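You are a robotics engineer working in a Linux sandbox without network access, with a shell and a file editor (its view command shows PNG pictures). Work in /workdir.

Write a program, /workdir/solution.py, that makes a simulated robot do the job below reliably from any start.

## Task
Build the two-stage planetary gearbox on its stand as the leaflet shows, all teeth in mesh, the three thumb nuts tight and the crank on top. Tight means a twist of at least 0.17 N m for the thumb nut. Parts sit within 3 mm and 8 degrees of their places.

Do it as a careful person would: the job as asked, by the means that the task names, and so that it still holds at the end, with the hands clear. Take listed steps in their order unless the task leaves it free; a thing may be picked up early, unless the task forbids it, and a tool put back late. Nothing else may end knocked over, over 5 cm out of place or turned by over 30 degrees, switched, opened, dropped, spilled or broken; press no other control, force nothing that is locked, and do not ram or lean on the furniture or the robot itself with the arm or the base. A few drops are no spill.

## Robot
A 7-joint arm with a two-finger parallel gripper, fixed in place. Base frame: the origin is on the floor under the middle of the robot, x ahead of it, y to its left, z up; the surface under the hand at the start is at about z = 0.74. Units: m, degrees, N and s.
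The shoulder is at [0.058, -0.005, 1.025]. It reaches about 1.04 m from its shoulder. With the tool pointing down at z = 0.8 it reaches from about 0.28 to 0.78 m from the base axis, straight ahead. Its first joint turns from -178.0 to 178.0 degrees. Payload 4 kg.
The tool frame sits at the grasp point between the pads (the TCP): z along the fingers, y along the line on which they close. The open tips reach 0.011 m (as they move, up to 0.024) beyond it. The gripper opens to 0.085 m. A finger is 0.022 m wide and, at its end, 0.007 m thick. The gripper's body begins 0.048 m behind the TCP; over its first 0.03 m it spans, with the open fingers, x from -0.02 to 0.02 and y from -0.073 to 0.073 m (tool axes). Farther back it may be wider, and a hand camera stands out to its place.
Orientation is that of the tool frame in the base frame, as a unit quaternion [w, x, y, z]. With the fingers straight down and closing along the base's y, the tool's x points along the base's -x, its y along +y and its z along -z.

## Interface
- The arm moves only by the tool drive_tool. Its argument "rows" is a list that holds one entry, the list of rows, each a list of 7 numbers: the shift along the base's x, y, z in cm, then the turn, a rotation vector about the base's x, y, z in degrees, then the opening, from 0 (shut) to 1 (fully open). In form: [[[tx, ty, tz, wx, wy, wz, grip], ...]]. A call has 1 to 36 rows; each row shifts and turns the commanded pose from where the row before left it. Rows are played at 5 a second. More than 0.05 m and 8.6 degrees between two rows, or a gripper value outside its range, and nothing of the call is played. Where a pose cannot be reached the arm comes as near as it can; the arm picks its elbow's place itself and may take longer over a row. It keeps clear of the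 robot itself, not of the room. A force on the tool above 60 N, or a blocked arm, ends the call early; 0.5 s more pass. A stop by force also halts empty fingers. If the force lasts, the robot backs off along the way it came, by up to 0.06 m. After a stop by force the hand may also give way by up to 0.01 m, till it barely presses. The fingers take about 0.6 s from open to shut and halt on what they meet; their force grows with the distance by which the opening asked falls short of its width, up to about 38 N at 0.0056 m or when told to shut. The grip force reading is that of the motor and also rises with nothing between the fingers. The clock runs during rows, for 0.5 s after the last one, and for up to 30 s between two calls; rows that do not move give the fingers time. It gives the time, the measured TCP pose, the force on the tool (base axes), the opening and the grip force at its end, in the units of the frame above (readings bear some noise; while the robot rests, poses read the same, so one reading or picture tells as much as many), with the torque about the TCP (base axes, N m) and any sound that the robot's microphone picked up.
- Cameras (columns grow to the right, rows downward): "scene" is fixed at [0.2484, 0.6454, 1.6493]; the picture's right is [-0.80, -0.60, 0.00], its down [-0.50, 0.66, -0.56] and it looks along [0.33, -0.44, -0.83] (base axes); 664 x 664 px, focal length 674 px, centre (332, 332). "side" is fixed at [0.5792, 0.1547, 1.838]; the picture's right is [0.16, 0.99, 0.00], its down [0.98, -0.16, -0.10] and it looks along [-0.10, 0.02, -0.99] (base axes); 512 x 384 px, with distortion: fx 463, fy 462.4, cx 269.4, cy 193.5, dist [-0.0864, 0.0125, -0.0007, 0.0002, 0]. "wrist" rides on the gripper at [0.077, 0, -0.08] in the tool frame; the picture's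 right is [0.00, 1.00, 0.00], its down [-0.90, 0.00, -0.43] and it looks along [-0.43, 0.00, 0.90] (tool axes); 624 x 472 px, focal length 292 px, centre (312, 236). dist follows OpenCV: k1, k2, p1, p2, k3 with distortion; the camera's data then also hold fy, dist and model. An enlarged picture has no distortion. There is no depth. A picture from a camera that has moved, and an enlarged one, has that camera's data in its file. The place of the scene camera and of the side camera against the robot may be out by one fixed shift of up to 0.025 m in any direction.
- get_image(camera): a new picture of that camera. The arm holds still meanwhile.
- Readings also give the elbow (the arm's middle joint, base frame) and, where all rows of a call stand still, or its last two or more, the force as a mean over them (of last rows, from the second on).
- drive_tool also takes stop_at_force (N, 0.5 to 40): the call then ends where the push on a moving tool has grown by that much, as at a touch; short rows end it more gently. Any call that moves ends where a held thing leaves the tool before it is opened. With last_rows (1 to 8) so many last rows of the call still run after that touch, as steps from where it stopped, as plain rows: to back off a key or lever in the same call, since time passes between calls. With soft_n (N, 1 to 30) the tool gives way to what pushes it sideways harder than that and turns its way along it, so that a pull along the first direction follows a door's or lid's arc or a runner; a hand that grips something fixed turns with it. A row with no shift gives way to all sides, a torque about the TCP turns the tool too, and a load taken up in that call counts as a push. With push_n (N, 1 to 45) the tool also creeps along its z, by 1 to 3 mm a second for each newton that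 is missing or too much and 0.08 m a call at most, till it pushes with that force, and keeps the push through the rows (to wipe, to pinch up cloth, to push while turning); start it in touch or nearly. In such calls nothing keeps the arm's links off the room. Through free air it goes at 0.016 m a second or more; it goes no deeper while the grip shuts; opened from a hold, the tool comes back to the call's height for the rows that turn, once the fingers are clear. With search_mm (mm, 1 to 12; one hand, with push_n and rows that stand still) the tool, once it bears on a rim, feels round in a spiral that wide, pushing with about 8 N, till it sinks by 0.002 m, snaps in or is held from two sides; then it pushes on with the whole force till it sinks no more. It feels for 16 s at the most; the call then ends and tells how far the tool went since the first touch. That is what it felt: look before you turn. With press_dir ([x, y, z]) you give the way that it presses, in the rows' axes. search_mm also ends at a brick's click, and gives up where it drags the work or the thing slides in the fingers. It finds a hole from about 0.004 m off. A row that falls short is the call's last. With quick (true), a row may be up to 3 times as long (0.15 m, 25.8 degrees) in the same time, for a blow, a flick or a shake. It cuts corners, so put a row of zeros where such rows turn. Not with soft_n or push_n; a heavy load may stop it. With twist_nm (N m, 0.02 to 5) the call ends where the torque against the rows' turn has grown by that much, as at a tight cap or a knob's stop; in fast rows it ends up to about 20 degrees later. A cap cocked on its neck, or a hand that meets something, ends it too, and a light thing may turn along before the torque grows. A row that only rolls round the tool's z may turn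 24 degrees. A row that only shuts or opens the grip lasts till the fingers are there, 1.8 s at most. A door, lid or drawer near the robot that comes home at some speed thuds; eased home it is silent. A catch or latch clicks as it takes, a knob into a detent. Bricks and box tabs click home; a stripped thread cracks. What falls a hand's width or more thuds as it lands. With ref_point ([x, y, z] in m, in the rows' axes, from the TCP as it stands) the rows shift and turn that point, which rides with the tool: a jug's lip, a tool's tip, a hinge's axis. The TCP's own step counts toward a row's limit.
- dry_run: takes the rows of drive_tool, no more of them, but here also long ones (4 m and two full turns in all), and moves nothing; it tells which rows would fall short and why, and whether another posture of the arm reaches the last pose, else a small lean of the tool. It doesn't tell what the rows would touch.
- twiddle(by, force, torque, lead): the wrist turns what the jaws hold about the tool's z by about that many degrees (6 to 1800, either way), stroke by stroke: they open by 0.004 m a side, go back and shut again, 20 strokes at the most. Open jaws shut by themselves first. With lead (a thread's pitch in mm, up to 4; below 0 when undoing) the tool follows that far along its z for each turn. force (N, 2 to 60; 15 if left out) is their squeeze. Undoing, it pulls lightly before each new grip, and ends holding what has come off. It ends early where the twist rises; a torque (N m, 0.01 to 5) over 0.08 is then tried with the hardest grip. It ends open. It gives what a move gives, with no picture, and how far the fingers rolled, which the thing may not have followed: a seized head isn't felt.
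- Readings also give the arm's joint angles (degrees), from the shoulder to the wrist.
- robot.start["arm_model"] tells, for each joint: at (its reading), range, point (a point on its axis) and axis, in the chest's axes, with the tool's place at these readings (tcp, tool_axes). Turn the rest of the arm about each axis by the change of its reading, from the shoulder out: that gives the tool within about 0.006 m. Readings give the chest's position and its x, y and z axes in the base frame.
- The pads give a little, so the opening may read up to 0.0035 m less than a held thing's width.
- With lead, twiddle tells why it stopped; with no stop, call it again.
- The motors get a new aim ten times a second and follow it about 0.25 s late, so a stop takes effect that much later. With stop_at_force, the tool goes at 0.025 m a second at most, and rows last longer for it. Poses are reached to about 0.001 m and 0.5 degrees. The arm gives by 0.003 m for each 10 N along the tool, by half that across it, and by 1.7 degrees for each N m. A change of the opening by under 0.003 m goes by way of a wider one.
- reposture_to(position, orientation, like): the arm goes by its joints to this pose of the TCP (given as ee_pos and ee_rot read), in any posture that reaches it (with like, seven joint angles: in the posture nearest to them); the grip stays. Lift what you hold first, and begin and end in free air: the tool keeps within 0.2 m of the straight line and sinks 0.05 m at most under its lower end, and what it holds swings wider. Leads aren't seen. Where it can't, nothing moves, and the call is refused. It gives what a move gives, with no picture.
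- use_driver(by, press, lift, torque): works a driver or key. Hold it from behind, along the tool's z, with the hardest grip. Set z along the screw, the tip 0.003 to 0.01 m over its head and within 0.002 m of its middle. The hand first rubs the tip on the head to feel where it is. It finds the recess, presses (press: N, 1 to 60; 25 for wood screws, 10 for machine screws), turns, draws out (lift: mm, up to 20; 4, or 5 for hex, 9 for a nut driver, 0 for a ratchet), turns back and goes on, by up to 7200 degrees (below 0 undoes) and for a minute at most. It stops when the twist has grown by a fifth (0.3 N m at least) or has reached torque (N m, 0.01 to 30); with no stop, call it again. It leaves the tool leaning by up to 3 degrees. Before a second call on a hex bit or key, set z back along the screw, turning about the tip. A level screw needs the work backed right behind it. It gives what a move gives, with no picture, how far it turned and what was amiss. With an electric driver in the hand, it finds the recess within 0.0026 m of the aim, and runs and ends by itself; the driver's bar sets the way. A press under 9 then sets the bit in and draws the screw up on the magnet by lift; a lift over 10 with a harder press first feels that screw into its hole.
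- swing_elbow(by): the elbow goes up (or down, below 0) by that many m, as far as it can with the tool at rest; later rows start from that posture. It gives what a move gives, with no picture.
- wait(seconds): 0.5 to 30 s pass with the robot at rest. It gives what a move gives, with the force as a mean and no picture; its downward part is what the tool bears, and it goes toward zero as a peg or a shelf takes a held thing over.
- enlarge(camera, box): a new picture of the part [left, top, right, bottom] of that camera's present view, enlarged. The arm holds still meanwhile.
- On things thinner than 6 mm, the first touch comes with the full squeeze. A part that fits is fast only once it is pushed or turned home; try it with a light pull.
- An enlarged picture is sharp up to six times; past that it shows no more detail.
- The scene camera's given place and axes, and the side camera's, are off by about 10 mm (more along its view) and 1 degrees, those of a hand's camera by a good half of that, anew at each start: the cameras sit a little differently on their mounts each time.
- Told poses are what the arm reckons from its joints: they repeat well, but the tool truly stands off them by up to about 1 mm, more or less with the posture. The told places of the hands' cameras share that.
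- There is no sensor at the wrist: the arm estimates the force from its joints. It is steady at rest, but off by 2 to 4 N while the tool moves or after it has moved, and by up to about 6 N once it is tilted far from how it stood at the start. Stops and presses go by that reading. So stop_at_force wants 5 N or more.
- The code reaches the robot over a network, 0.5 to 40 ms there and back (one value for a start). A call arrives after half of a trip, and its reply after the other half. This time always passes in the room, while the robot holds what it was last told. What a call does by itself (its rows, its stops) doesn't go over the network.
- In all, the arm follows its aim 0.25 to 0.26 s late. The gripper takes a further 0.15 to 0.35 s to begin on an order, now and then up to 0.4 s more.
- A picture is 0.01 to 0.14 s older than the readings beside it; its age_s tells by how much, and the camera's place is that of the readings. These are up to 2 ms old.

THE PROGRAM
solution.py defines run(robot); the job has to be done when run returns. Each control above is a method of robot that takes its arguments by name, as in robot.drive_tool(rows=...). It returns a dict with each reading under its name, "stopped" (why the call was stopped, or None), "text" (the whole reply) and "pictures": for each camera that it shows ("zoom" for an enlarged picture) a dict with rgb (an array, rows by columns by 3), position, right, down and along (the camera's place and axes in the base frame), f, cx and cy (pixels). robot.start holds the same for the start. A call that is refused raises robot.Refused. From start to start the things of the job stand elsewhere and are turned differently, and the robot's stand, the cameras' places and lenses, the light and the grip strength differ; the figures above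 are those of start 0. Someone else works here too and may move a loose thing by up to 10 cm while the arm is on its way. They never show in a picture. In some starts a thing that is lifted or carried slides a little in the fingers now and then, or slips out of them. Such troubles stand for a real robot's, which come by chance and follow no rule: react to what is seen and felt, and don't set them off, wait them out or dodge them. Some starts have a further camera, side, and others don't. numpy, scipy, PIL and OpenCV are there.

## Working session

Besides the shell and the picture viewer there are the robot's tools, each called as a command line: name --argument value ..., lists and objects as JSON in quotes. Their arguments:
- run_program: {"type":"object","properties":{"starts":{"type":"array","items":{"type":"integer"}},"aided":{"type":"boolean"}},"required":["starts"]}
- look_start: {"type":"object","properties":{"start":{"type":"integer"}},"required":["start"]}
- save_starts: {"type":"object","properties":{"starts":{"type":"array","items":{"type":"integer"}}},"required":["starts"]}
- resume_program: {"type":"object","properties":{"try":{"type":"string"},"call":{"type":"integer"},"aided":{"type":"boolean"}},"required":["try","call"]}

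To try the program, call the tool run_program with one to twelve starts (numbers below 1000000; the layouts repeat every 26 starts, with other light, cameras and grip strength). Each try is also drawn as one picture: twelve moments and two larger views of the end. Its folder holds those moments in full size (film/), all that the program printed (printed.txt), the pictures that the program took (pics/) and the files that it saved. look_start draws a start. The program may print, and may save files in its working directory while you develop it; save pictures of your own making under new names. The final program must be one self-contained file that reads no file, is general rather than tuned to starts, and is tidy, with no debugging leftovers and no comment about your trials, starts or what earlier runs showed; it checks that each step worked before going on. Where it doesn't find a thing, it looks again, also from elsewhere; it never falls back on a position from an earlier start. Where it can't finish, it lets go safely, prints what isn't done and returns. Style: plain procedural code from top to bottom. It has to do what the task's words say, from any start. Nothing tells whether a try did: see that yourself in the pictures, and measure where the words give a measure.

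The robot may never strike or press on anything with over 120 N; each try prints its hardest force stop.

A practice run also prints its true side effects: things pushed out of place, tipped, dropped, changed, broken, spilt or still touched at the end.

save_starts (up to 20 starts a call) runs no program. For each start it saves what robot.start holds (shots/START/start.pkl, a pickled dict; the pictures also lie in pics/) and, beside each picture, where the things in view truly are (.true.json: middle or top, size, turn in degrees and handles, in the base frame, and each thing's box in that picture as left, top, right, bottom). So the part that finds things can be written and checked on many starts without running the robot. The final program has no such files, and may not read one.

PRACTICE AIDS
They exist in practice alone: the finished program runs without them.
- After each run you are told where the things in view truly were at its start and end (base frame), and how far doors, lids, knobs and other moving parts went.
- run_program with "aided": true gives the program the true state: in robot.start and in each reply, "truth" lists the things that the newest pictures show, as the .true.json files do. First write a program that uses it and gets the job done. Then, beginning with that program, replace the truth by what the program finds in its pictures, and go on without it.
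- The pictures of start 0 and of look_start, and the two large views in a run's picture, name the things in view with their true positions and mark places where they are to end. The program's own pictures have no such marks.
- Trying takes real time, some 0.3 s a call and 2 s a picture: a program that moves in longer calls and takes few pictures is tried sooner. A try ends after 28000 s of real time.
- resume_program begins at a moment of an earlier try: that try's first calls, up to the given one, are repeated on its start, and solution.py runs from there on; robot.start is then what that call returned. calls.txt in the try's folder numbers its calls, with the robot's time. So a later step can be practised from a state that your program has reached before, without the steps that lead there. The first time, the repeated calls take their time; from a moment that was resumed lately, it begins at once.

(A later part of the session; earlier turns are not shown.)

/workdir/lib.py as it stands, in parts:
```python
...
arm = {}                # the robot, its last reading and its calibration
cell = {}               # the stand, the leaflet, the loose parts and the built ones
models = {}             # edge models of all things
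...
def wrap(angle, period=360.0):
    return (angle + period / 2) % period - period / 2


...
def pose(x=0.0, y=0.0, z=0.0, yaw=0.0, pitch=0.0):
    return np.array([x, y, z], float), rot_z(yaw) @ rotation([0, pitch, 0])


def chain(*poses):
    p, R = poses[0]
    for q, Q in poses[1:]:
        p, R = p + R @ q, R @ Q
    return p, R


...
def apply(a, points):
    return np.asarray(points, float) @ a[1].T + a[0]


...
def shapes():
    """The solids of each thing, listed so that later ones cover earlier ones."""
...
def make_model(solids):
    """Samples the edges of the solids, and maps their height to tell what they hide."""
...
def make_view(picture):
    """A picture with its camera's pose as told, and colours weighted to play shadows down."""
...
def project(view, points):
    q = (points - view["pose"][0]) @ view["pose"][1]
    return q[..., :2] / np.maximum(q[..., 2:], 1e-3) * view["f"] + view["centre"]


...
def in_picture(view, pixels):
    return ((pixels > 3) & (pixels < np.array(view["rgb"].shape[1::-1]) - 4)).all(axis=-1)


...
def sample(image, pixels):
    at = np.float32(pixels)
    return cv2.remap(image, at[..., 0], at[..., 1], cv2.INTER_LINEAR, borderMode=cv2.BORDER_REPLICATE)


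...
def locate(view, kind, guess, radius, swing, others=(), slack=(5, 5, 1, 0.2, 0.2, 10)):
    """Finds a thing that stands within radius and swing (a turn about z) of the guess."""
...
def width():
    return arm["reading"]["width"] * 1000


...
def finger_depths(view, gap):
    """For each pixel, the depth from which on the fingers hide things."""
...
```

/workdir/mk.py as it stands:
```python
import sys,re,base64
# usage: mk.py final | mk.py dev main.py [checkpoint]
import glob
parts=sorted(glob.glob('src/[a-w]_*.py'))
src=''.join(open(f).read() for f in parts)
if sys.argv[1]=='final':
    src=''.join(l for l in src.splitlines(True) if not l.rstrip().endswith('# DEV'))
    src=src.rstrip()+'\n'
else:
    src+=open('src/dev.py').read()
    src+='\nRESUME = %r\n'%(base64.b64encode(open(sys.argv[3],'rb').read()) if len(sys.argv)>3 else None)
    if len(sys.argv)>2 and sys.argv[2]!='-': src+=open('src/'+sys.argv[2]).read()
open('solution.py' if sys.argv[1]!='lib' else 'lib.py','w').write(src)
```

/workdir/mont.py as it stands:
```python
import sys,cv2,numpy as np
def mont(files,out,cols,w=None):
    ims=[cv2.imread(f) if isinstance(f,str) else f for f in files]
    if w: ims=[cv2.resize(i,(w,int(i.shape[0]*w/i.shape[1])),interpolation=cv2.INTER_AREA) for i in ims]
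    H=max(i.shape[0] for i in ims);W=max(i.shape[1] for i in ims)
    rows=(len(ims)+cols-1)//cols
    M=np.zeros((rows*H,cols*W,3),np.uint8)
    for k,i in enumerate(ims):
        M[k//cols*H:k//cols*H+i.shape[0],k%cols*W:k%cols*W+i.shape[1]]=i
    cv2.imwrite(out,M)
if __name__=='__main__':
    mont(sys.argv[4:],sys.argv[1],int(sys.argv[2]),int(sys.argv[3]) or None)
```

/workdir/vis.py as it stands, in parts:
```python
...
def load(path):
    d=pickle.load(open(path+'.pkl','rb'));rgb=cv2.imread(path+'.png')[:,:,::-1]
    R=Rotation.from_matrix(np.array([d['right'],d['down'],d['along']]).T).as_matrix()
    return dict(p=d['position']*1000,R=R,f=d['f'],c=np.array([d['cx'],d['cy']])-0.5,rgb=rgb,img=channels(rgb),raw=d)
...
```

```bash
cd /workdir && cat src/c_motion.py src/d_find.py src/dev.py src/x_survey.py
```

```text
# ---------------------------------------------------------------- the arm

def call(control, **arguments):
    reply = getattr(arm["robot"], control)(**arguments)
    dev_call(control, arguments, reply)  # DEV
    if "ee_pos" in reply:
        arm["reading"] = reply
    return reply


def hand():
    w, x, y, z = arm["reading"]["ee_rot"]
    return np.array(arm["reading"]["ee_pos"]) * 1000, Rotation.from_quat([x, y, z, w]).as_matrix() @ TOOL_TO_HAND


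def width():
    return arm["reading"]["width"] * 1000


def finger_tip(gap):
    """How far the finger tips reach past the TCP: they swing on links as they open."""
    return 57.5 * np.sqrt(1 - ((gap / 2 - 5.5) / 57.5) ** 2) - 33.3


def start_arm(robot):
    start = robot.start
    arm.update(robot=robot, reading=start, opening=1.0, mount=pose(), held=None)
    joints = np.array(start["arm_model"]["point"]) * 1000
    arm["shoulder"] = np.array(start["chest position"]) * 1000 + [joints[0, 0], joints[0, 1], joints[1, 2]]
    arm["links"] = np.linalg.norm([joints[3] - joints[1], joints[5] - joints[3],
                                   np.array(start["arm_model"]["tcp"]) * 1000 - joints[5]], axis=1)
    arm["lens"] = make_view(start["pictures"]["wrist"])
    arm["camera"] = chain(inverse(hand()), arm["lens"]["pose"])


def wrist_offset(where):
    return where[0] + arm["links"][2] * where[1][:, 2] - arm["shoulder"]


def roll(where):
    """About the angle of the last joint: 0 with the camera on the side away from the robot."""
    return wrap(heading(where[1]) - bearing(wrist_offset(where)))


def in_reach(where, spare=12.0):
    upper, fore, _ = arm["links"]
    wrist = wrist_offset(where)
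    distance = np.linalg.norm(wrist)
    if not 280 < distance < upper + fore - spare or np.hypot(*wrist[:2]) < 215:
        return False
    line = wrist / distance
    along = (distance ** 2 + upper ** 2 - fore ** 2) / (2 * distance)
    elbow = along * line + np.sqrt(upper ** 2 - along ** 2) * unit(UP - line[2] * line)
    return bool(unit(elbow - wrist) @ where[1][:, 2] > np.cos(np.radians(108)))


def usable(where, spare=12.0):
    return in_reach(where, spare) and abs(roll(where)) < 155


def blend(a, b, shares, roll_a=None):
    """Poses between a and b, turning the way round that the last joint allows."""
    turn_a = bearing(wrist_offset(a)) + (roll(a) if roll_a is None else roll_a)
    turn_b = bearing(wrist_offset(b)) + roll(b)
    lean_a, lean_b = lean(a[1]), lean(b[1])
    return [(a[0] + s * (b[0] - a[0]),
             rotation(lean_a + s * (lean_b - lean_a)) @ rot_z(turn_a + s * (turn_b - turn_a))) for s in shares]


def present_roll():
    joint = arm["reading"]["joint angles"][6]
    return joint + wrap(roll(hand()) - joint)


def play(steps, **options):
    """Plays (shift, turn) steps; tells why the robot stopped them, if it did."""
    rows = [[float(v) for v in (*(np.array(shift) / 10), *turn, arm["opening"])] for shift, turn in steps]
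    for first in range(0, len(rows), 36):
        stopped = call("drive_tool", rows=[rows[first:first + 36]], **options)["stopped"]
        if stopped:
            return stopped
    return None


def move(target, stride=40.0, rest=1, **options):
    """Moves the hand in a straight line, easing in and out."""
    here = hand()
    track = blend(here, target, np.linspace(0, 1, 9), present_roll())
    turn = sum(np.linalg.norm(turn_between(a[1], b[1])) for a, b in zip(track, track[1:]))
    count = int(max(np.linalg.norm(target[0] - here[0]) / stride, turn / 8.0)) + 1
    speeds = [0.5] + [1] * (count - 1) + [0.5] if count > 1 else [1]
    track = blend(here, target, np.cumsum([0] + speeds) / count, present_roll())
    steps = [(b[0] - a[0], turn_between(a[1], b[1])) for a, b in zip(track, track[1:])]
    return play(steps + [(np.zeros(3), np.zeros(3))] * rest, **options)


def slide(shift, stride=3.0, turn=(0, 0, 0), **options):
    """Shifts and turns the commanded pose in short, even steps."""
    count = int(max(np.linalg.norm(shift) / stride, np.linalg.norm(turn) / 3)) + 1
    return play([(np.array(shift, float) / count, np.array(turn, float) / count)] * count, **options)


def set_fingers(gap):
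    arm["opening"] = float(np.clip(gap / 85, 0, 1))
    play([(np.zeros(3), np.zeros(3))] * 3)


def camera_at(where):
    return dict(arm["lens"], pose=chain(where, arm["camera"], arm["mount"]))


def finger_depths(view, gap):
    """For each pixel, the depth from which on the fingers hide things."""
    depths = np.full(view["rgb"].shape[:2], np.inf, np.float32)
    view = seen_from(hand(), view)
    tip = -finger_tip(gap)
    for x, inner, outer, low, high in ((11.5, 0, 7.5, -0.5, 38), (8, 6, 14, 6, 40), (14, 0, 36, 36, 60),
                                       (20, -4, 62, 56, 75)):
        for side in (-1, 1):
            for level in np.arange(low, high, 4.0):
                box = np.array([(a, side * (gap / 2 + b), tip + c)
                                for a in (-x, x) for b in (inner, outer) for c in (level, min(high, level + 4))])
                depth = ((box - view["pose"][0]) @ view["pose"][1][:, 2]).min()
                outline = cv2.convexHull(np.int32(np.clip(project(view, box), -9999, 9999)))
                cv2.fillConvexPoly(depths, outline, float(depth))
    return depths


def look(point=None, size=None):
    """A picture of the hand camera: all of it, or the part about size wide around a point."""
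    if point is None:
        picture = call("get_image", camera="wrist")["pictures"]["wrist"]
    else:
        camera = camera_at(hand())
        full = np.array(camera["rgb"].shape[1::-1])
        depth = (point - camera["pose"][0]) @ camera["pose"][1][:, 2]
        half = full / 2 * np.clip(size * camera["f"] / depth / full[1], 1 / 6, 1)
        middle = np.clip(project(camera, point), half, full - half)
        box = [int(round(v)) for v in (*(middle - half), *(middle + half))]
        picture = call("enlarge", camera="wrist", box=box)["pictures"]["zoom"]
    view = make_view(picture)
    view["told"] = view["pose"]
    view["pose"] = chain(view["told"], arm["mount"])
    view["fingers"] = finger_depths(view, width())
    dev_view(view, picture)  # DEV
    return view


# ---------------------------------------------------------------- keeping clear

def hand_spheres(gap):
    """Spheres (x, y, z, radius) that cover the fingers, the cameras and the wrist."""
    tip, half = -finger_tip(gap), gap / 2
    finger = [(x, half + 3.5, tip + h, 3.8) for x in (-7.5, -2.5, 2.5, 7.5) for h in (3.5, 9)]
    finger += [(x, half + 6.5, tip + h, 7) for x in (-5, 5) for h in (16, 26)]
    finger += [(x, half + 9, tip + 40, 11) for x in (-5, 5)]
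    finger += [(0, half + 22, tip + 53, 14), (0, 48, 50, 19), (0, 53, 68, 21), (60, 28, 165, 30)]
    middle = [(0, 0, 75, 30), (0, 0, 110, 45), (83, 0, 93, 31), (-60, 0, 130, 35),
              (0, 0, 170, 48), (0, 0, 240, 48), (0, 0, 310, 55)]
    return np.array(finger + [(x, -y, z, r) for x, y, z, r in finger] + middle, float)


def obstacles(skip=None):
    """A search tree of points on the stand, the leaflet, the parts and the back of the table."""
    things = [p for p in cell["loose"] + cell["built"] if p is not skip]
    clouds = [apply(p["pose"], models[p["kind"]]["cloud"]) for p in things]
    clouds.append(apply(cell["stand"], models["stand"]["cloud"]))
    slant, across = (g.ravel() for g in np.meshgrid(np.linspace(0, 1, 40), np.linspace(-212, 212, 55)))
    clouds.append(apply(cell["leaflet"], np.c_[150 * slant, across, 262 * slant]))
    depths = [apply(inverse(cell["stand"]), p["pose"][0])[0] for p in cell["loose"]]
    back = max([235.0] + [d + 45 for d in depths])
    x, y, h = (g.ravel() for g in np.meshgrid([0, 25, 50], np.arange(-700, 500, 15), np.linspace(0, 1, 9)))
    clouds.append(apply(cell["stand"], np.c_[back + x, y, TABLE + h * np.where(y < -500, 250, 110)]))
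    return cKDTree(np.concatenate(clouds))


def clearance(tree, poses, gap, load=None):
    """The least room that the hand, and a part held in it, have at any of the poses."""
    spheres = hand_spheres(gap)
    if load is not None:
        points = apply(load["pose"], models[load["kind"]]["cloud"])
        points = points[::max(1, len(points) // 120)]
        spheres = np.r_[spheres, np.c_[points, np.full(len(points), 2.0)]]
    centres = np.array([apply(p, spheres[:, :3]) for p in poses])
    room = np.minimum(tree.query(centres, distance_upper_bound=110)[0], 110) - spheres[:, 3]
    above_table = centres[..., 2] - spheres[:, 3] - table_level()
    return float(min(room.min(), above_table[:, spheres[:, 3] > 10].min()))


def table_level():
    return cell["stand"][0][2] + TABLE


def routes(start, goal):
    """Ways from start to goal, from the straight one to those higher up and farther from the leaflet."""
    yield [goal]
    for rise in (0, 40, 80, 130):
        level = max(start[0][2], goal[0][2]) + rise
        for limit in (np.inf, 20, -70):
            for first, last in ((0, 1), (0, 0.6), (0.4, 1), (0.3, 0.7)):
                vias = []
                for share, R in ((first, start[1]), (last, goal[1])):
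                    point = apply(inverse(cell["stand"]), start[0] + share * (goal[0] - start[0]))
                    point = apply(cell["stand"], [min(point[0], limit), point[1], point[2]])
                    vias.append((np.array([point[0], point[1], level]), R))
                yield vias + [goal]


def travel(goal):
    """Takes the hand to a pose in free air by the first route with room enough."""
    tree, start = obstacles(), hand()
    gap, load = width(), arm["held"]
    wanted = min(18, clearance(tree, [start, goal], gap, load) - 1)
    best = (-np.inf, [goal])
    for route in routes(start, goal):
        track, first_roll = [], present_roll()
        for a, b in zip([start] + route, route):
            count = int(np.linalg.norm(b[0] - a[0]) / 15 + abs(roll(b) - first_roll) / 10) + 2
            track += blend(a, b, np.linspace(0, 1, count)[1:], first_roll)
            first_roll = roll(b)
        if all(in_reach(p, 4) for p in track[2:]):
            room = clearance(tree, track, gap, load)
            if room > best[0]:
                best = (room, route)
            if room >= wanted:
                break
    log("travel", len(best[1]), "room", round(best[0], 1), "wanted", round(wanted, 1))  # DEV
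    for where in best[1]:
        here = hand()
        if where is goal or np.linalg.norm(where[0] - here[0]) + np.linalg.norm(turn_between(here[1], where[1])) > 3:
            stopped = move(where, 30 if load else 45, rest=2 if where is goal else 0)
            if stopped:
                return stopped
    return None


def aim_camera(point, distance, yaw, tilt, slant=10.0):
    """The hand pose that has the point on the camera ray which runs at slant to the fingers."""
    R = pose(yaw=yaw, pitch=-tilt)[1]
    ray = rotation([0, slant, 0]) @ -UP
    return point - R @ (arm["camera"][0] + distance * ray), R


def viewpoint(point, distance, yaw=None, tilts=(0, 10, 20, 30, 40, 50), slant=10.0):
    """A free hand pose from which the camera sees the point, as near to the given yaw as may be."""
    yaw = heading(hand()[1]) if yaw is None else yaw
    tree = obstacles()
    options = []
    for rank, tilt in enumerate(tilts):
        for turn in np.arange(-180, 180, 20):
            where = aim_camera(point, distance, yaw + turn, tilt, slant)
            if usable(where):
                options.append((25 * rank + abs(turn) / 2, len(options), where))
    for _, _, where in sorted(options):
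        if clearance(tree, [where], width(), arm["held"]) > 20:
            return where
    return None


# ---------------------------------------------------------------- finding the stand

def find_disc(view, level):
    """Where a picture shows the stand's solid blue disc, or None."""
    grid = np.stack(np.meshgrid(np.arange(-200, 1000, 2.0), np.arange(-900, 900, 2.0), [level]), axis=-1)[:, :, 0]
    pixels = project(view, grid)
    red, green, blue = np.moveaxis(sample(view["rgb"], pixels), 2, 0)
    mask = (blue > 1.4 * red + 10) & (blue > 1.3 * green) & in_picture(view, pixels)
    radius = 2 * np.hypot(*np.mgrid[-25:26, -25:26])
    kernel = 1.0 * (radius < 38) - ((radius > 43) & (radius < 50))
    score = cv2.filter2D(np.float32(mask), -1, kernel / (radius < 38).sum())
    return grid[np.unravel_index(score.argmax(), score.shape)] if score.max() > 0.62 else None


def stand_sightings(level):
    """Rough places of the stand: from the first pictures, then from looks around the table."""
    for name in ("scene", "wrist", "side"):
        if name in arm["robot"].start["pictures"]:
            yield find_disc(make_view(arm["robot"].start["pictures"][name]), level)
    for direction in (0, 40, -40):
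        move(chain(pose(yaw=direction), pose(450, 0, level + 320, pitch=-20)), rest=2)
        yield find_disc(look(), level)


def find_stand():
    """Sets a first pose of the stand, from a picture taken right above it."""
    level = 740 - TABLE
    for place in stand_sightings(level):
        if place is None:
            continue
        outward = bearing(place - arm["shoulder"])
        move(aim_camera(place, 340, outward + np.sign(present_roll()) * 70, 0), rest=2)
        view = look(place, 290)
        place = find_disc(view, level)
        if place is not None:
            score, where = locate(view, "stand", pose(*place, outward), 10, 60, slack=(9, 9, 9, 0.5, 0.5, 9))
            dev_fit("stand", view, "stand", where, score)  # DEV
            if score > 0.45:
                cell["stand"] = pose(*where[0], heading(where[1]))
                cell["leaflet"] = chain(cell["stand"], pose(115, -20, TABLE))
                return True
    return False


def calibrate():
    """Looks at the stand from many sides, to find both its pose and how the camera sits on the hand."""
    first = cell["stand"]
    outward = bearing(first[0] - arm["shoulder"])
    side = np.sign(present_roll())
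    shots, found = [], np.zeros(10)

    def solved(x):
        return nudged(pose(), x[:6]), nudged(first, np.r_[x[6:9], 0, 0, x[9]])

    def errors(x):
        mount, stand = solved(x)
        return np.concatenate([edge_errors(dict(v, pose=chain(v["told"], mount)), stand, m) for v, m in shots])

    for turn, tilt, distance in ((140, 0, 240), (80, -25, 240), (70, 25, 250), (0, 0, 230), (0, 30, 260),
                                 (-70, 25, 250), (-80, -25, 240), (-140, 0, 240)):
        target = cell["stand"][0] + 15 * UP
        where = viewpoint(target, distance, outward + side * turn, (tilt, tilt / 2, 0), 14)
        if where is None or travel(where):
            continue
        view = look(target, 185)
        score, seen = locate(view, "stand", cell["stand"], 14 if len(shots) < 4 else 5, 2, slack=(9, 9, 9, 1, 1, 3))
        dev_fit("cal", view, "stand", seen, score)  # DEV
        if score > 0.45:
            shots.append((view, match_edges(view, "stand", seen, 1.5)))
            weights = np.concatenate([m["weights"] for _, m in shots]) * 0.05
            for scale in (30, 5, 1):
                found = robust_fit(errors, weights, found, [6] * 3 + [0.7] * 3 + [20] * 3 + [3], scale)
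            arm["mount"], cell["stand"] = solved(found)
    log("calibration", found, "median", np.median(np.abs(errors(found))), cell["stand"][0], heading(cell["stand"][1]))  # DEV
    return len(shots) >= 5 and np.median(np.abs(errors(found))) < 1.0


import os, pickle, sys, time, traceback, base64
np.set_printoptions(precision=2, suppress=True, linewidth=220)
DEV = {"calls": 0, "views": 0, "log": None, "t0": time.time()}
def log(*a):
    if DEV["log"] is None: DEV["log"] = open("log.txt", "w")
    t = arm.get("reading", {}).get("time_s", 0)
    print(f"[{DEV['calls']} {t}]", *[round(float(x), 2) if isinstance(x, (float, np.floating)) else x for x in a], file=DEV["log"], flush=True)
def dev_call(control, arguments, reply):
    DEV["calls"] += 1
    extra = [l for l in reply["text"].split("\n") if l.split(":")[0] not in ("time_s", "ee_pos", "ee_rot", "contact_force", "ft_torque", "width", "gripper_force", "joint angles", "elbow", "chest position", "chest axes", "joints allow a turn about the tool's z of")]
    if control not in ("enlarge", "get_image") and (reply["stopped"] or extra):
        log("   !", control, {k: v for k, v in arguments.items() if k != "rows"}, " | ".join(extra)[:400], reply.get("ee_pos"), reply.get("contact_force"), reply.get("width"))
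    if "ee_pos" in reply:
        with open("trace.txt", "a") as f: print(DEV["calls"], control, reply["time_s"], reply["ee_pos"], reply["ee_rot"], reply["contact_force"], reply["ft_torque"], reply["width"], reply["joint angles"], file=f)
def dev_view(view, picture):
    DEV["views"] += 1; view["n"] = DEV["calls"]
    pickle.dump({"pic": {k: v for k, v in picture.items() if k != "rgb"}, "arm": {k: (v if k != "lens" else {"f": v["f"], "centre": v["centre"]}) for k, v in arm.items() if k not in ("robot", "reading")},
                 "reading": {k: v for k, v in arm["reading"].items() if k != "pictures"}, "cell": cell}, open(f"v{DEV['calls']:04d}.pkl", "wb"))
def draw(view, items):
    im = np.ascontiguousarray(np.clip(view["rgb"], 0, 255).astype(np.uint8)[:, :, ::-1])
    for kind, where, others in items:
        pts, _ = visible_edges(view, models[kind], where, others)
        for u in project(view, apply(where, pts)): cv2.circle(im, tuple(int(v) for v in u * 16), 8, (0, 255, 0), -1, cv2.LINE_AA, 4)
    return im
def dev_fit(tag, view, kind, where, score, others=()):
    im = draw(view, [(kind, where, others)])
    cv2.putText(im, f"{view.get('n')} {tag} {kind} {score:.2f}", (5, 18), 0, 0.6, (255, 0, 255), 2)
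    DEV["fits"] = DEV.get("fits", 0) + 1
    cv2.imwrite(f"f{view.get('n', 0):04d}_{DEV['fits']}_{tag}_{kind}.jpg", im, [1, 85])
    log("  fit", tag, kind, score, where[0], "yaw", heading(where[1]), "lean", lean(where[1])[:2])
def dev_checkpoint(tag):
    pickle.dump({"arm": {k: v for k, v in arm.items() if k not in ("robot", "reading", "lens")}, "lens": {"f": arm["lens"]["f"], "centre": arm["lens"]["centre"]}, "cell": cell, "calls": DEV["calls"]}, open(f"ck{DEV['calls']:04d}.pkl", "wb"))
    log("CHECKPOINT", tag, "real", round(time.time() - DEV["t0"]), "cpu", round(time.process_time()))
def dev_restore(robot, blob):
    d = pickle.loads(base64.b64decode(blob))
    arm.update(d["arm"], robot=robot, reading=robot.start, lens=dict(d["lens"], rgb=np.zeros((472, 624, 3), np.float32)))
    cell.update(d["cell"]); DEV["calls"] = d["calls"]

def run(robot):
    models.update({kind: make_model(solids) for kind, solids in shapes().items()})
    cell.update(loose=[], built=[])
    start_arm(robot)
    log(find_stand())
    log(calibrate())
    dev_checkpoint('cal')
    for x, y in ((-120, -320), (90, -350), (-120, -100), (-120, 120), (-120, 330), (90, 330), (20, 170), (20, -170)):
        point = apply(cell["stand"], [x, y, TABLE])
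        where = viewpoint(point, 330, heading(cell["stand"][1]), (10, 20, 30, 40, 50), 12)
        log(x, y, where and (heading(where[1]), lean(where[1])))
        travel(where)
        look(point, 290)
    dev_checkpoint('survey')
```

```bash
cd /workdir && ls runs runs/006_start0 runs/006_start0/pics start0 start0/pics shots | head -150; cat t5.py | head -60; python3 - <<'E'
import json
d=json.load(open('shots/0/pics/000_scene.true.json'))
print(json.dumps(d)[:3000])
E
```

```text
runs:
002_start0
003_start0
004_start0
005_start0
006_start0
006_start10
006_start5
006_start7

runs/006_start0:
calls.txt
ck0018.pkl
ck0034.pkl
f0002_1_stand_stand.jpg
f0004_2_cal_stand.jpg
f0006_3_cal_stand.jpg
f0008_4_cal_stand.jpg
f0010_5_cal_stand.jpg
f0012_6_cal_stand.jpg
f0014_7_cal_stand.jpg
f0016_8_cal_stand.jpg
f0018_9_cal_stand.jpg
film
film.png
log.txt
pics
printed.txt
solution.py
trace.txt
v0002.pkl
v0004.pkl
v0006.pkl
v0008.pkl
v0010.pkl
v0012.pkl
v0014.pkl
v0016.pkl
v0018.pkl
v0020.pkl
v0022.pkl
v0024.pkl
v0026.pkl
v0028.pkl
v0030.pkl
v0032.pkl
v0034.pkl

runs/006_start0/pics:
000_scene.json
000_scene.png
000_side.json
000_side.png
000_wrist.json
000_wrist.png
002_zoom.json
002_zoom.png
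005_zoom.json
005_zoom.png
007_zoom.json
007_zoom.png
010_zoom.json
010_zoom.png
012_zoom.json
012_zoom.png
015_zoom.json
015_zoom.png
017_zoom.json
017_zoom.png
020_zoom.json
020_zoom.png
022_zoom.json
022_zoom.png
025_zoom.json
025_zoom.png
027_zoom.json
027_zoom.png
029_zoom.json
029_zoom.png
032_zoom.json
032_zoom.png
034_zoom.json
034_zoom.png
036_zoom.json
036_zoom.png
039_zoom.json
039_zoom.png
041_zoom.json
041_zoom.png

shots:
0
1
10
11
12
2
3
4
5
6
7
8
9

start0:
pics

start0/pics:
000_scene.json
000_scene.png
000_side.json
000_side.png
000_wrist.json
000_wrist.png
from vis import *
from mont import mont
exec(open('t4.py').read().split('ims=[]')[0])
# leaflet corners in the scene pictures of some starts (picked by hand), solved in the stand frame
obs={0:[(101,230),(299,61),(372,219),(220,382)],2:[(997-664,89),(1217-664,183),(1131-664,357),(944-664,252)],3:[(1401-1328,238),(1606-1328,111),(1675-1328,269),(1500-1328,413)],4:[(147,808-664),(361,744-664),(414,911-664),(224,1006-664)],5:[(815-664,846-664),(1031-664,782-664),(1079-664,945-664),(880-664,1033-664)]}
st={0:([562.5,156,758],.5),2:([633.5,167.5,758],0),3:([561,7.5,758],.5),4:([595.5,47.5,758],-1.5),5:([389.5,-414.5,758],-44.5)}
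for s,uv in obs.items():
    cam=cam_of(pickle.load(open(f'shots/{s}/start.pkl','rb'))['pictures']['scene']);p,a=st[s]
    def res(x):
        w=x[3];P=np.array([[x[4],w,x[5]],[x[4],-w,x[5]],[0,-w,3],[0,w,3]])@rot_z(x[2]).T+[x[0],x[1],-18]
        return (project(cam,P@rot_z(a).T+p)-uv).ravel()
    r=least_squares(res,[125,0,0,210,120,270]);print(s,r.x,np.abs(r.fun).max())
{"time_s": 0.0, "things": [{"name": "planet gear", "centre": [0.752, 0.423, 0.75], "size": [0.034, 0.034, 0.02], "yaw": 27.0, "tilt": 0, "foot_top_z": [0.74, 0.76], "box": [149, 386, 173, 409]}, {"name": "planet gear", "centre": [0.648, 0.568, 0.75], "size": [0.034, 0.034, 0.02], "yaw": -42.0, "tilt": 0, "foot_top_z": [0.74, 0.76], "box": [127, 500, 154, 526]}, {"name": "planet gear", "centre": [0.715, 0.522, 0.75], "size": [0.034, 0.034, 0.02], "yaw": -15.0, "tilt": 0, "foot_top_z": [0.74, 0.76], "box": [118, 448, 143, 473]}, {"name": "planet carrier", "centre": [0.41, 0.347, 0.752], "size": [0.066, 0.059, 0.024], "yaw": -123.0, "tilt": 0, "foot_top_z": [0.74, 0.764], "box": [348, 460, 391, 508]}, {"name": "sun gear", "centre": [0.583, 0.486, 0.755], "size": [0.034, 0.034, 0.03], "yaw": 174.0, "tilt": 0, "foot_top_z": [0.74, 0.77], "box": [203, 481, 229, 507]}, {"name": "ring gear", "centre": [0.602, 0.372, 0.745], "size": [0.135, 0.133, 0.01], "yaw": -99.0, "tilt": 0, "foot_top_z": [0.74, 0.75], "box": [224, 395, 315, 481]}, {"name": "planet gear", "centre": [0.677, -0.183, 0.75], "size": [0.034, 0.034, 0.02], "yaw": 79.0, "tilt": 0, "foot_top_z": [0.74, 0.76], "box": [410, 177, 429, 194]}, {"name": "planet gear", "centre": [0.521, -0.264, 0.75], "size": [0.034, 0.034, 0.02], "yaw": 128.0, "tilt": 0, "foot_top_z": [0.74, 0.76]}, {"name": "planet gear", "centre": [0.712, -0.111, 0.75], "size": [0.034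, 0.034, 0.02], "yaw": 61.0, "tilt": 0, "foot_top_z": [0.74, 0.76], "box": [373, 191, 392, 209]}, {"name": "planet carrier", "centre": [0.449, -0.048, 0.752], "size": [0.066, 0.059, 0.024], "yaw": 11.0, "tilt": 0, "foot_top_z": [0.74, 0.764], "box": [467, 273, 507, 312]}, {"name": "sun gear", "centre": [0.38, -0.152, 0.755], "size": [0.034, 0.034, 0.03], "yaw": 46.0, "tilt": 0, "foot_top_z": [0.74, 0.77], "box": [546, 258, 567, 280]}, {"name": "ring gear", "centre": [0.588, -0.044, 0.745], "size": [0.135, 0.133, 0.01], "yaw": -87.0, "tilt": 0, "foot_top_z": [0.74, 0.75], "box": [385, 229, 458, 294]}, {"name": "spacer", "centre": [0.485, 0.291, 0.75], "size": [0.015, 0.015, 0.02], "yaw": 9.0, "tilt": 0, "foot_top_z": [0.74, 0.76], "box": [350, 420, 361, 435]}, {"name": "spacer", "centre": [0.492, 0.377, 0.75], "size": [0.015, 0.015, 0.02], "yaw": 100.0, "tilt": 0, "foot_top_z": [0.74, 0.76], "box": [310, 462, 321, 478]}, {"name": "spacer", "centre": [0.594, 0.057, 0.75], "size": [0.015, 0.015, 0.02], "yaw": 35.0, "tilt": 0, "foot_top_z": [0.74, 0.76], "box": [379, 281, 389, 292]}, {"name": "crank", "centre": [0.446, 0.513, 0.757], "size": [0.08, 0.026, 0.033], "yaw": -155.0, "tilt": 0, "foot_top_z": [0.74, 0.773], "box": [250, 555, 311, 582]}]}
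```

View /workdir/start0/pics/000_scene.png

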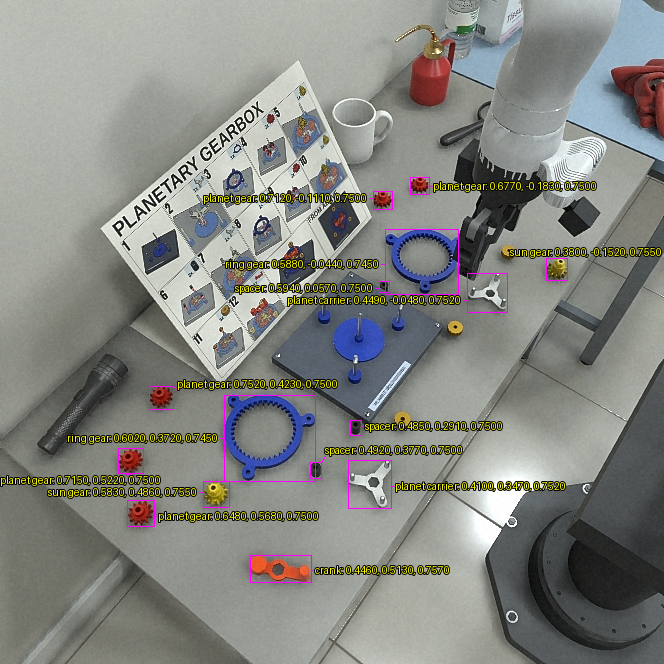

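```bash
cd /workdir && export OMP_NUM_THREADS=1 OPENBLAS_NUM_THREADS=1 && R=runs/006_start0/pics && python3 mont.py tmp/m.png 4 480 $R/0{25,27,29,32,34,36,39,41}_zoom.png && R=runs/006_start7/pics && ls $R/*zoom.png | tail -8 | xargs python3 mont.py tmp/m2.png 4 480; cat runs/006_start0/calls.txt | head -8 | cut -c1-200
```

```text
1 3.7 s drive_tool
2 3.7 s enlarge
3 7.5 s drive_tool
4 7.5 s enlarge
5 10.5 s drive_tool
6 10.5 s enlarge
7 13.2 s drive_tool
8 13.2 s enlarge
```

View /workdir/tmp/m.png

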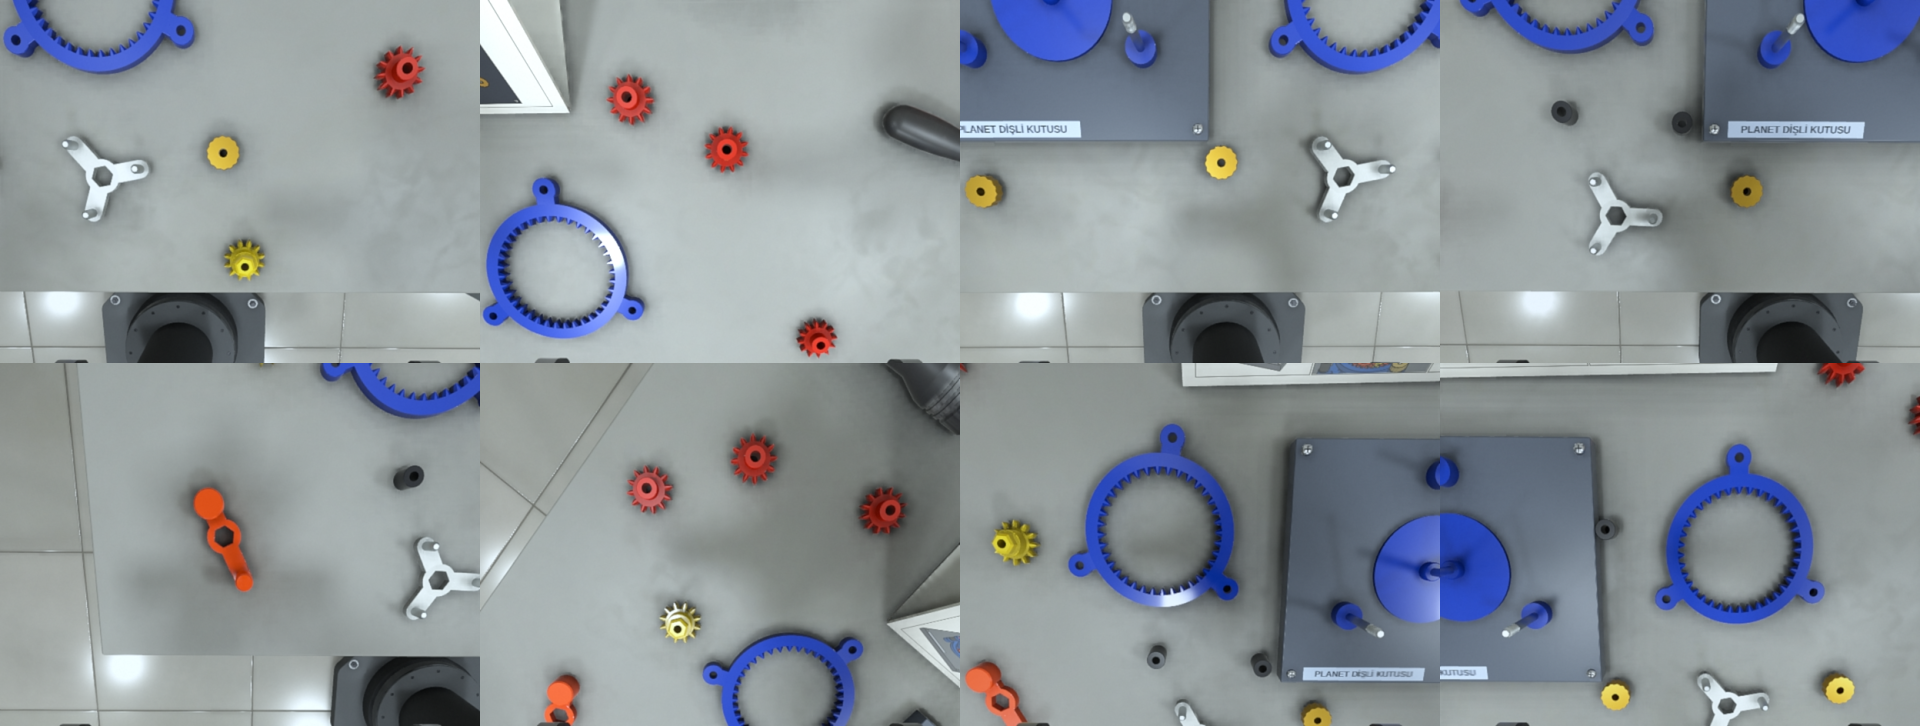

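View /workdir/tmp/m2.png

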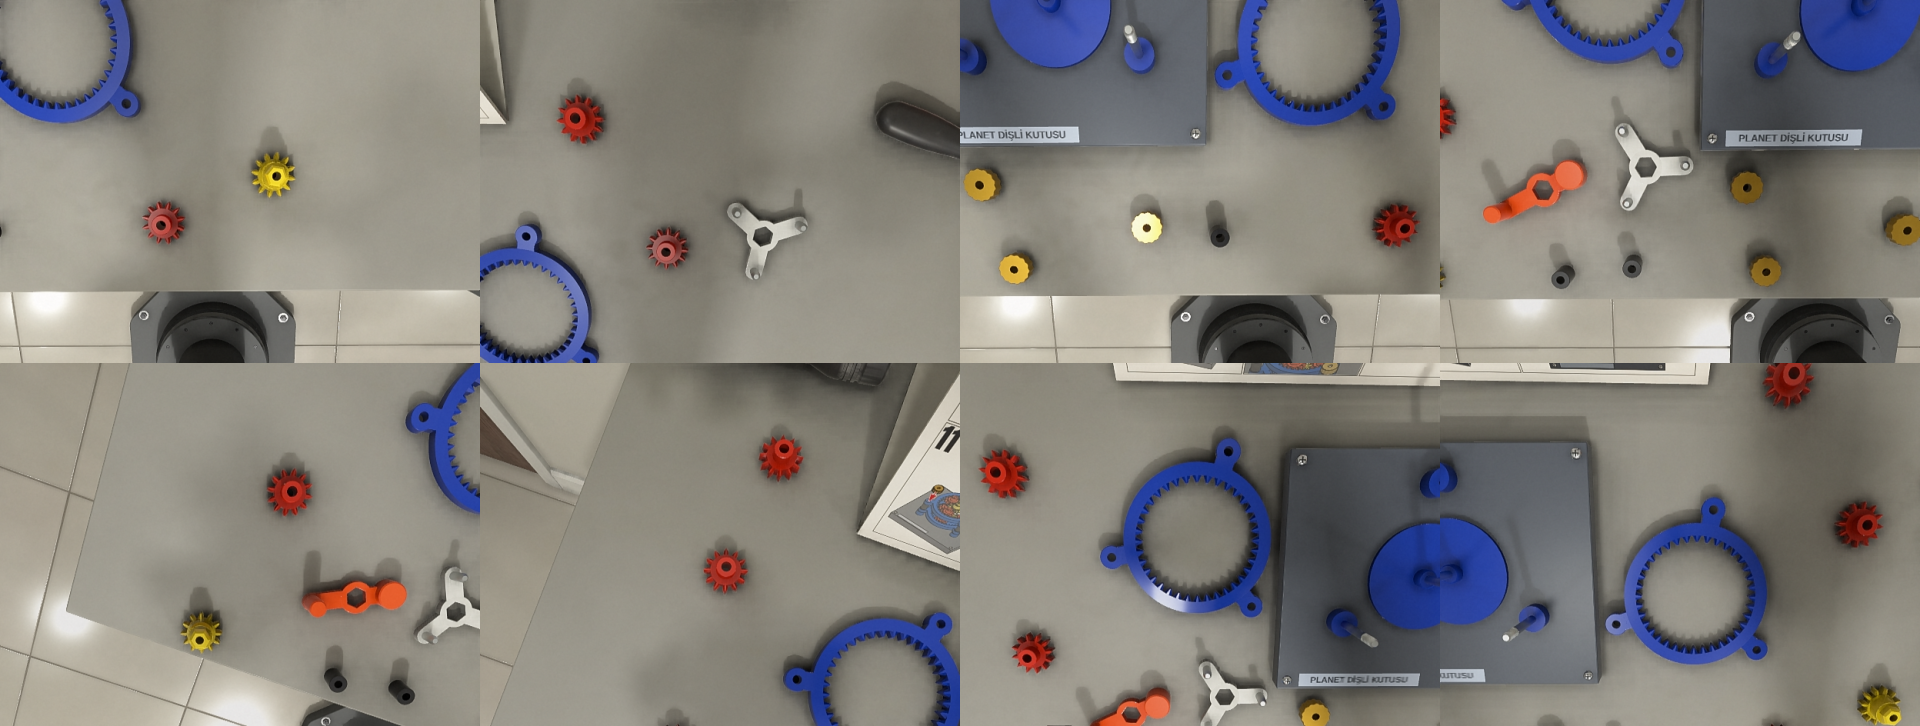

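```bash
cd /workdir && export OMP_NUM_THREADS=1 OPENBLAS_NUM_THREADS=1 && cat runs/006_start0/pics/025_zoom.json; df -h /workdir | tail -1; cat > off.py <<'E'
# offline helpers
from lib import *
import lib, glob, json
from PIL import Image
models.update({kind: make_model(solids) for kind, solids in shapes().items()})
lib.log = lambda *a: print(*[round(float(x), 2) if isinstance(x, (float, np.floating)) else x for x in a]) if lib.VERBOSE else None
lib.VERBOSE = False
_fit = lib.dev_fit
lib.dev_fit = lambda *a, **k: None
_idx = {}
def load(run, n, state=True):
    d = pickle.load(open(f'{run}/v{n:04d}.pkl', 'rb'))
    if run not in _idx:
        _idx[run] = [(f, json.load(open(f))) for f in sorted(glob.glob(f'{run}/pics/*.json')) if 'true' not in f]
    p = d['pic']
    def dist(j):
        j = j[1]
        return np.abs(np.array(j['position']) - p['position']).sum() * 100 + abs(j['f'] - p['f']) / 100 + abs(j['cx'] - p['cx']) / 100 + abs(j['cy'] - p['cy']) / 100 + abs(j.get('time_s', d['reading']['time_s']) - d['reading']['time_s'])
    f = min(_idx[run], key=dist)[0]
    pic = dict(p, rgb=np.array(Image.open(f[:-5] + '.png').convert('RGB')))
    arm.clear(); arm.update(d['arm'], reading=d['reading']); arm['lens'] = dict(arm['lens'], rgb=np.zeros((472, 624, 3), np.float32))
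    if state: cell.clear(); cell.update(d['cell'])
    view = make_view(pic); view['told'] = view['pose']; view['pose'] = chain(view['told'], arm['mount'])
    view['fingers'] = finger_depths(view, width()); view['n'] = n; view['file'] = f[:-5] + '.png'
    return view
def views(run):
    return [int(f[-8:-4]) for f in sorted(glob.glob(f'{run}/v*.pkl'))]
NAMES = {'planet gear': 'planet', 'sun gear': 'sun', 'planet carrier': 'carrier', 'ring gear': 'ring', 'spacer': 'spacer', 'crank': 'crank'}
def truth(s):
    return [(NAMES[t['name']], np.array(t['centre']) * 1000, t['yaw']) for t in json.load(open(f'shots/{s % 26}/pics/000_scene.true.json'))['things'] if t['name'] in NAMES]
E
python3 mk.py lib && cat > tmp/t.py <<'E'
import sys; sys.path.insert(0,'.')
from off import *
import collections
for s in (0,5,7,10):
    run=f'runs/006_start{s}'
    st=collections.defaultdict(list)
    for n in range(20,35,2):
        v=load(run,n)
        white=np.median(v['rgb'][::4,::4].reshape(-1,3),axis=0)
        hsv=cv2.cvtColor(np.float32(v['rgb']/white),cv2.COLOR_RGB2HSV)
        for k,c,y in truth(s):
            if k in('ring','carrier','crank'):
                sc,w=locate(v,k,pose(c[0],c[1],740),20,180) if in_picture(v,project(v,c)) else (0,0)
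                if sc<.5: continue
            else: w=pose(c[0],c[1],740)
            m=models[k]; r,cc=np.nonzero(m['top'][::5,::5]>0); P=np.c_[cc*5*m['grid']-m['span'],r*5*m['grid']-m['span'],m['top'][r*5,cc*5]]
            u=project(v,apply(w,P)); u=u[in_picture(v,u)]
            if len(u)<50: continue
            h=sample(hsv,u[None])[0]; h[:,0]=wrap(h[:,0])
            st[k].append(np.median(h,axis=0))
    print(s,white)
    for k,a in st.items(): print('  ',k,np.min(a,axis=0),np.max(a,axis=0))
E
time python3 tmp/t.py
```

```text
{"position": [0.4537, -0.1483, 1.0703], "right": [0.0, -1.0, -0.0061], "down": [-0.9644, -0.0016, 0.2645], "along": [-0.2645, 0.0059, -0.9643], "f": 514.4, "cx": 306.7, "cy": 361.0, "age_s": 0.041}/dev/vda        252G  1.6G   80G   2% /
0 [137.59 145.1  148.96]
   planet [0.94 0.53 0.73] [5.1  0.81 1.14]
   carrier [-142.65    0.01    1.33] [123.78   0.04   1.57]
   sun [50.79  0.34  1.02] [51.12  0.76  1.39]
   ring [-132.      0.63    1.16] [-130.38    0.75    1.2 ]
   spacer [-144.69    0.03    0.34] [165.47   0.08   0.78]
   crank [13.87  0.69  1.3 ] [14.96  0.88  1.79]
5 [190.46 168.04 154.  ]
   planet [2.17 0.32 0.78] [6.87 0.8  1.24]
   carrier [-168.07    0.03    1.38] [159.23   0.12   1.42]
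   sun [51.55  0.72  1.08] [51.89  0.75  1.14]
   ring [-133.47    0.6     1.19] [-130.04    0.72    1.28]
   spacer [-142.41    0.03    0.33] [73.91  0.08  1.02]
   crank [13.04  0.66  1.38] [17.08  0.74  1.64]
7 [117.29 115.27 113.52]
   planet [-1.3   0.44  0.82] [6.84 0.85 1.21]
   sun [50.    0.72  0.93] [50.97  0.79  1.23]
   ring [-133.09    0.59    1.11] [-129.89    0.77    1.43]
   carrier [-146.12    0.04    1.4 ] [149.18   0.05   1.7 ]
   spacer [-165.28    0.03    0.32] [109.79   0.06   0.66]
   crank [14.8   0.69  1.42] [15.03  0.8   1.79]
10 [144.11 140.39 135.9 ]
   planet [2.73 0.58 0.81] [6.38 0.84 1.26]
   carrier [-150.      0.03    1.36] [123.83   0.06   1.53]
   sun [50.03  0.72  0.81] [51.55  0.79  1.27]
   ring [-131.54    0.54    1.18] [-129.08    0.74    1.43]
   spacer [-147.3     0.02    0.36] [66.99  0.06  1.79]
   crank [11.13  0.59  1.47] [14.46  0.76  1.64]
real	0m20.482s
user	0m19.498s
sys	0m0.815s
```

```bash
cd /workdir && export OMP_NUM_THREADS=1 OPENBLAS_NUM_THREADS=1 && python3 mont.py tmp/m.png 4 480 shots/{1,2,3,4,5,6,8,9,11,12}/pics/000_scene.png shots/{2,8}/pics/000_wrist.png
```

```text
(no output)
```

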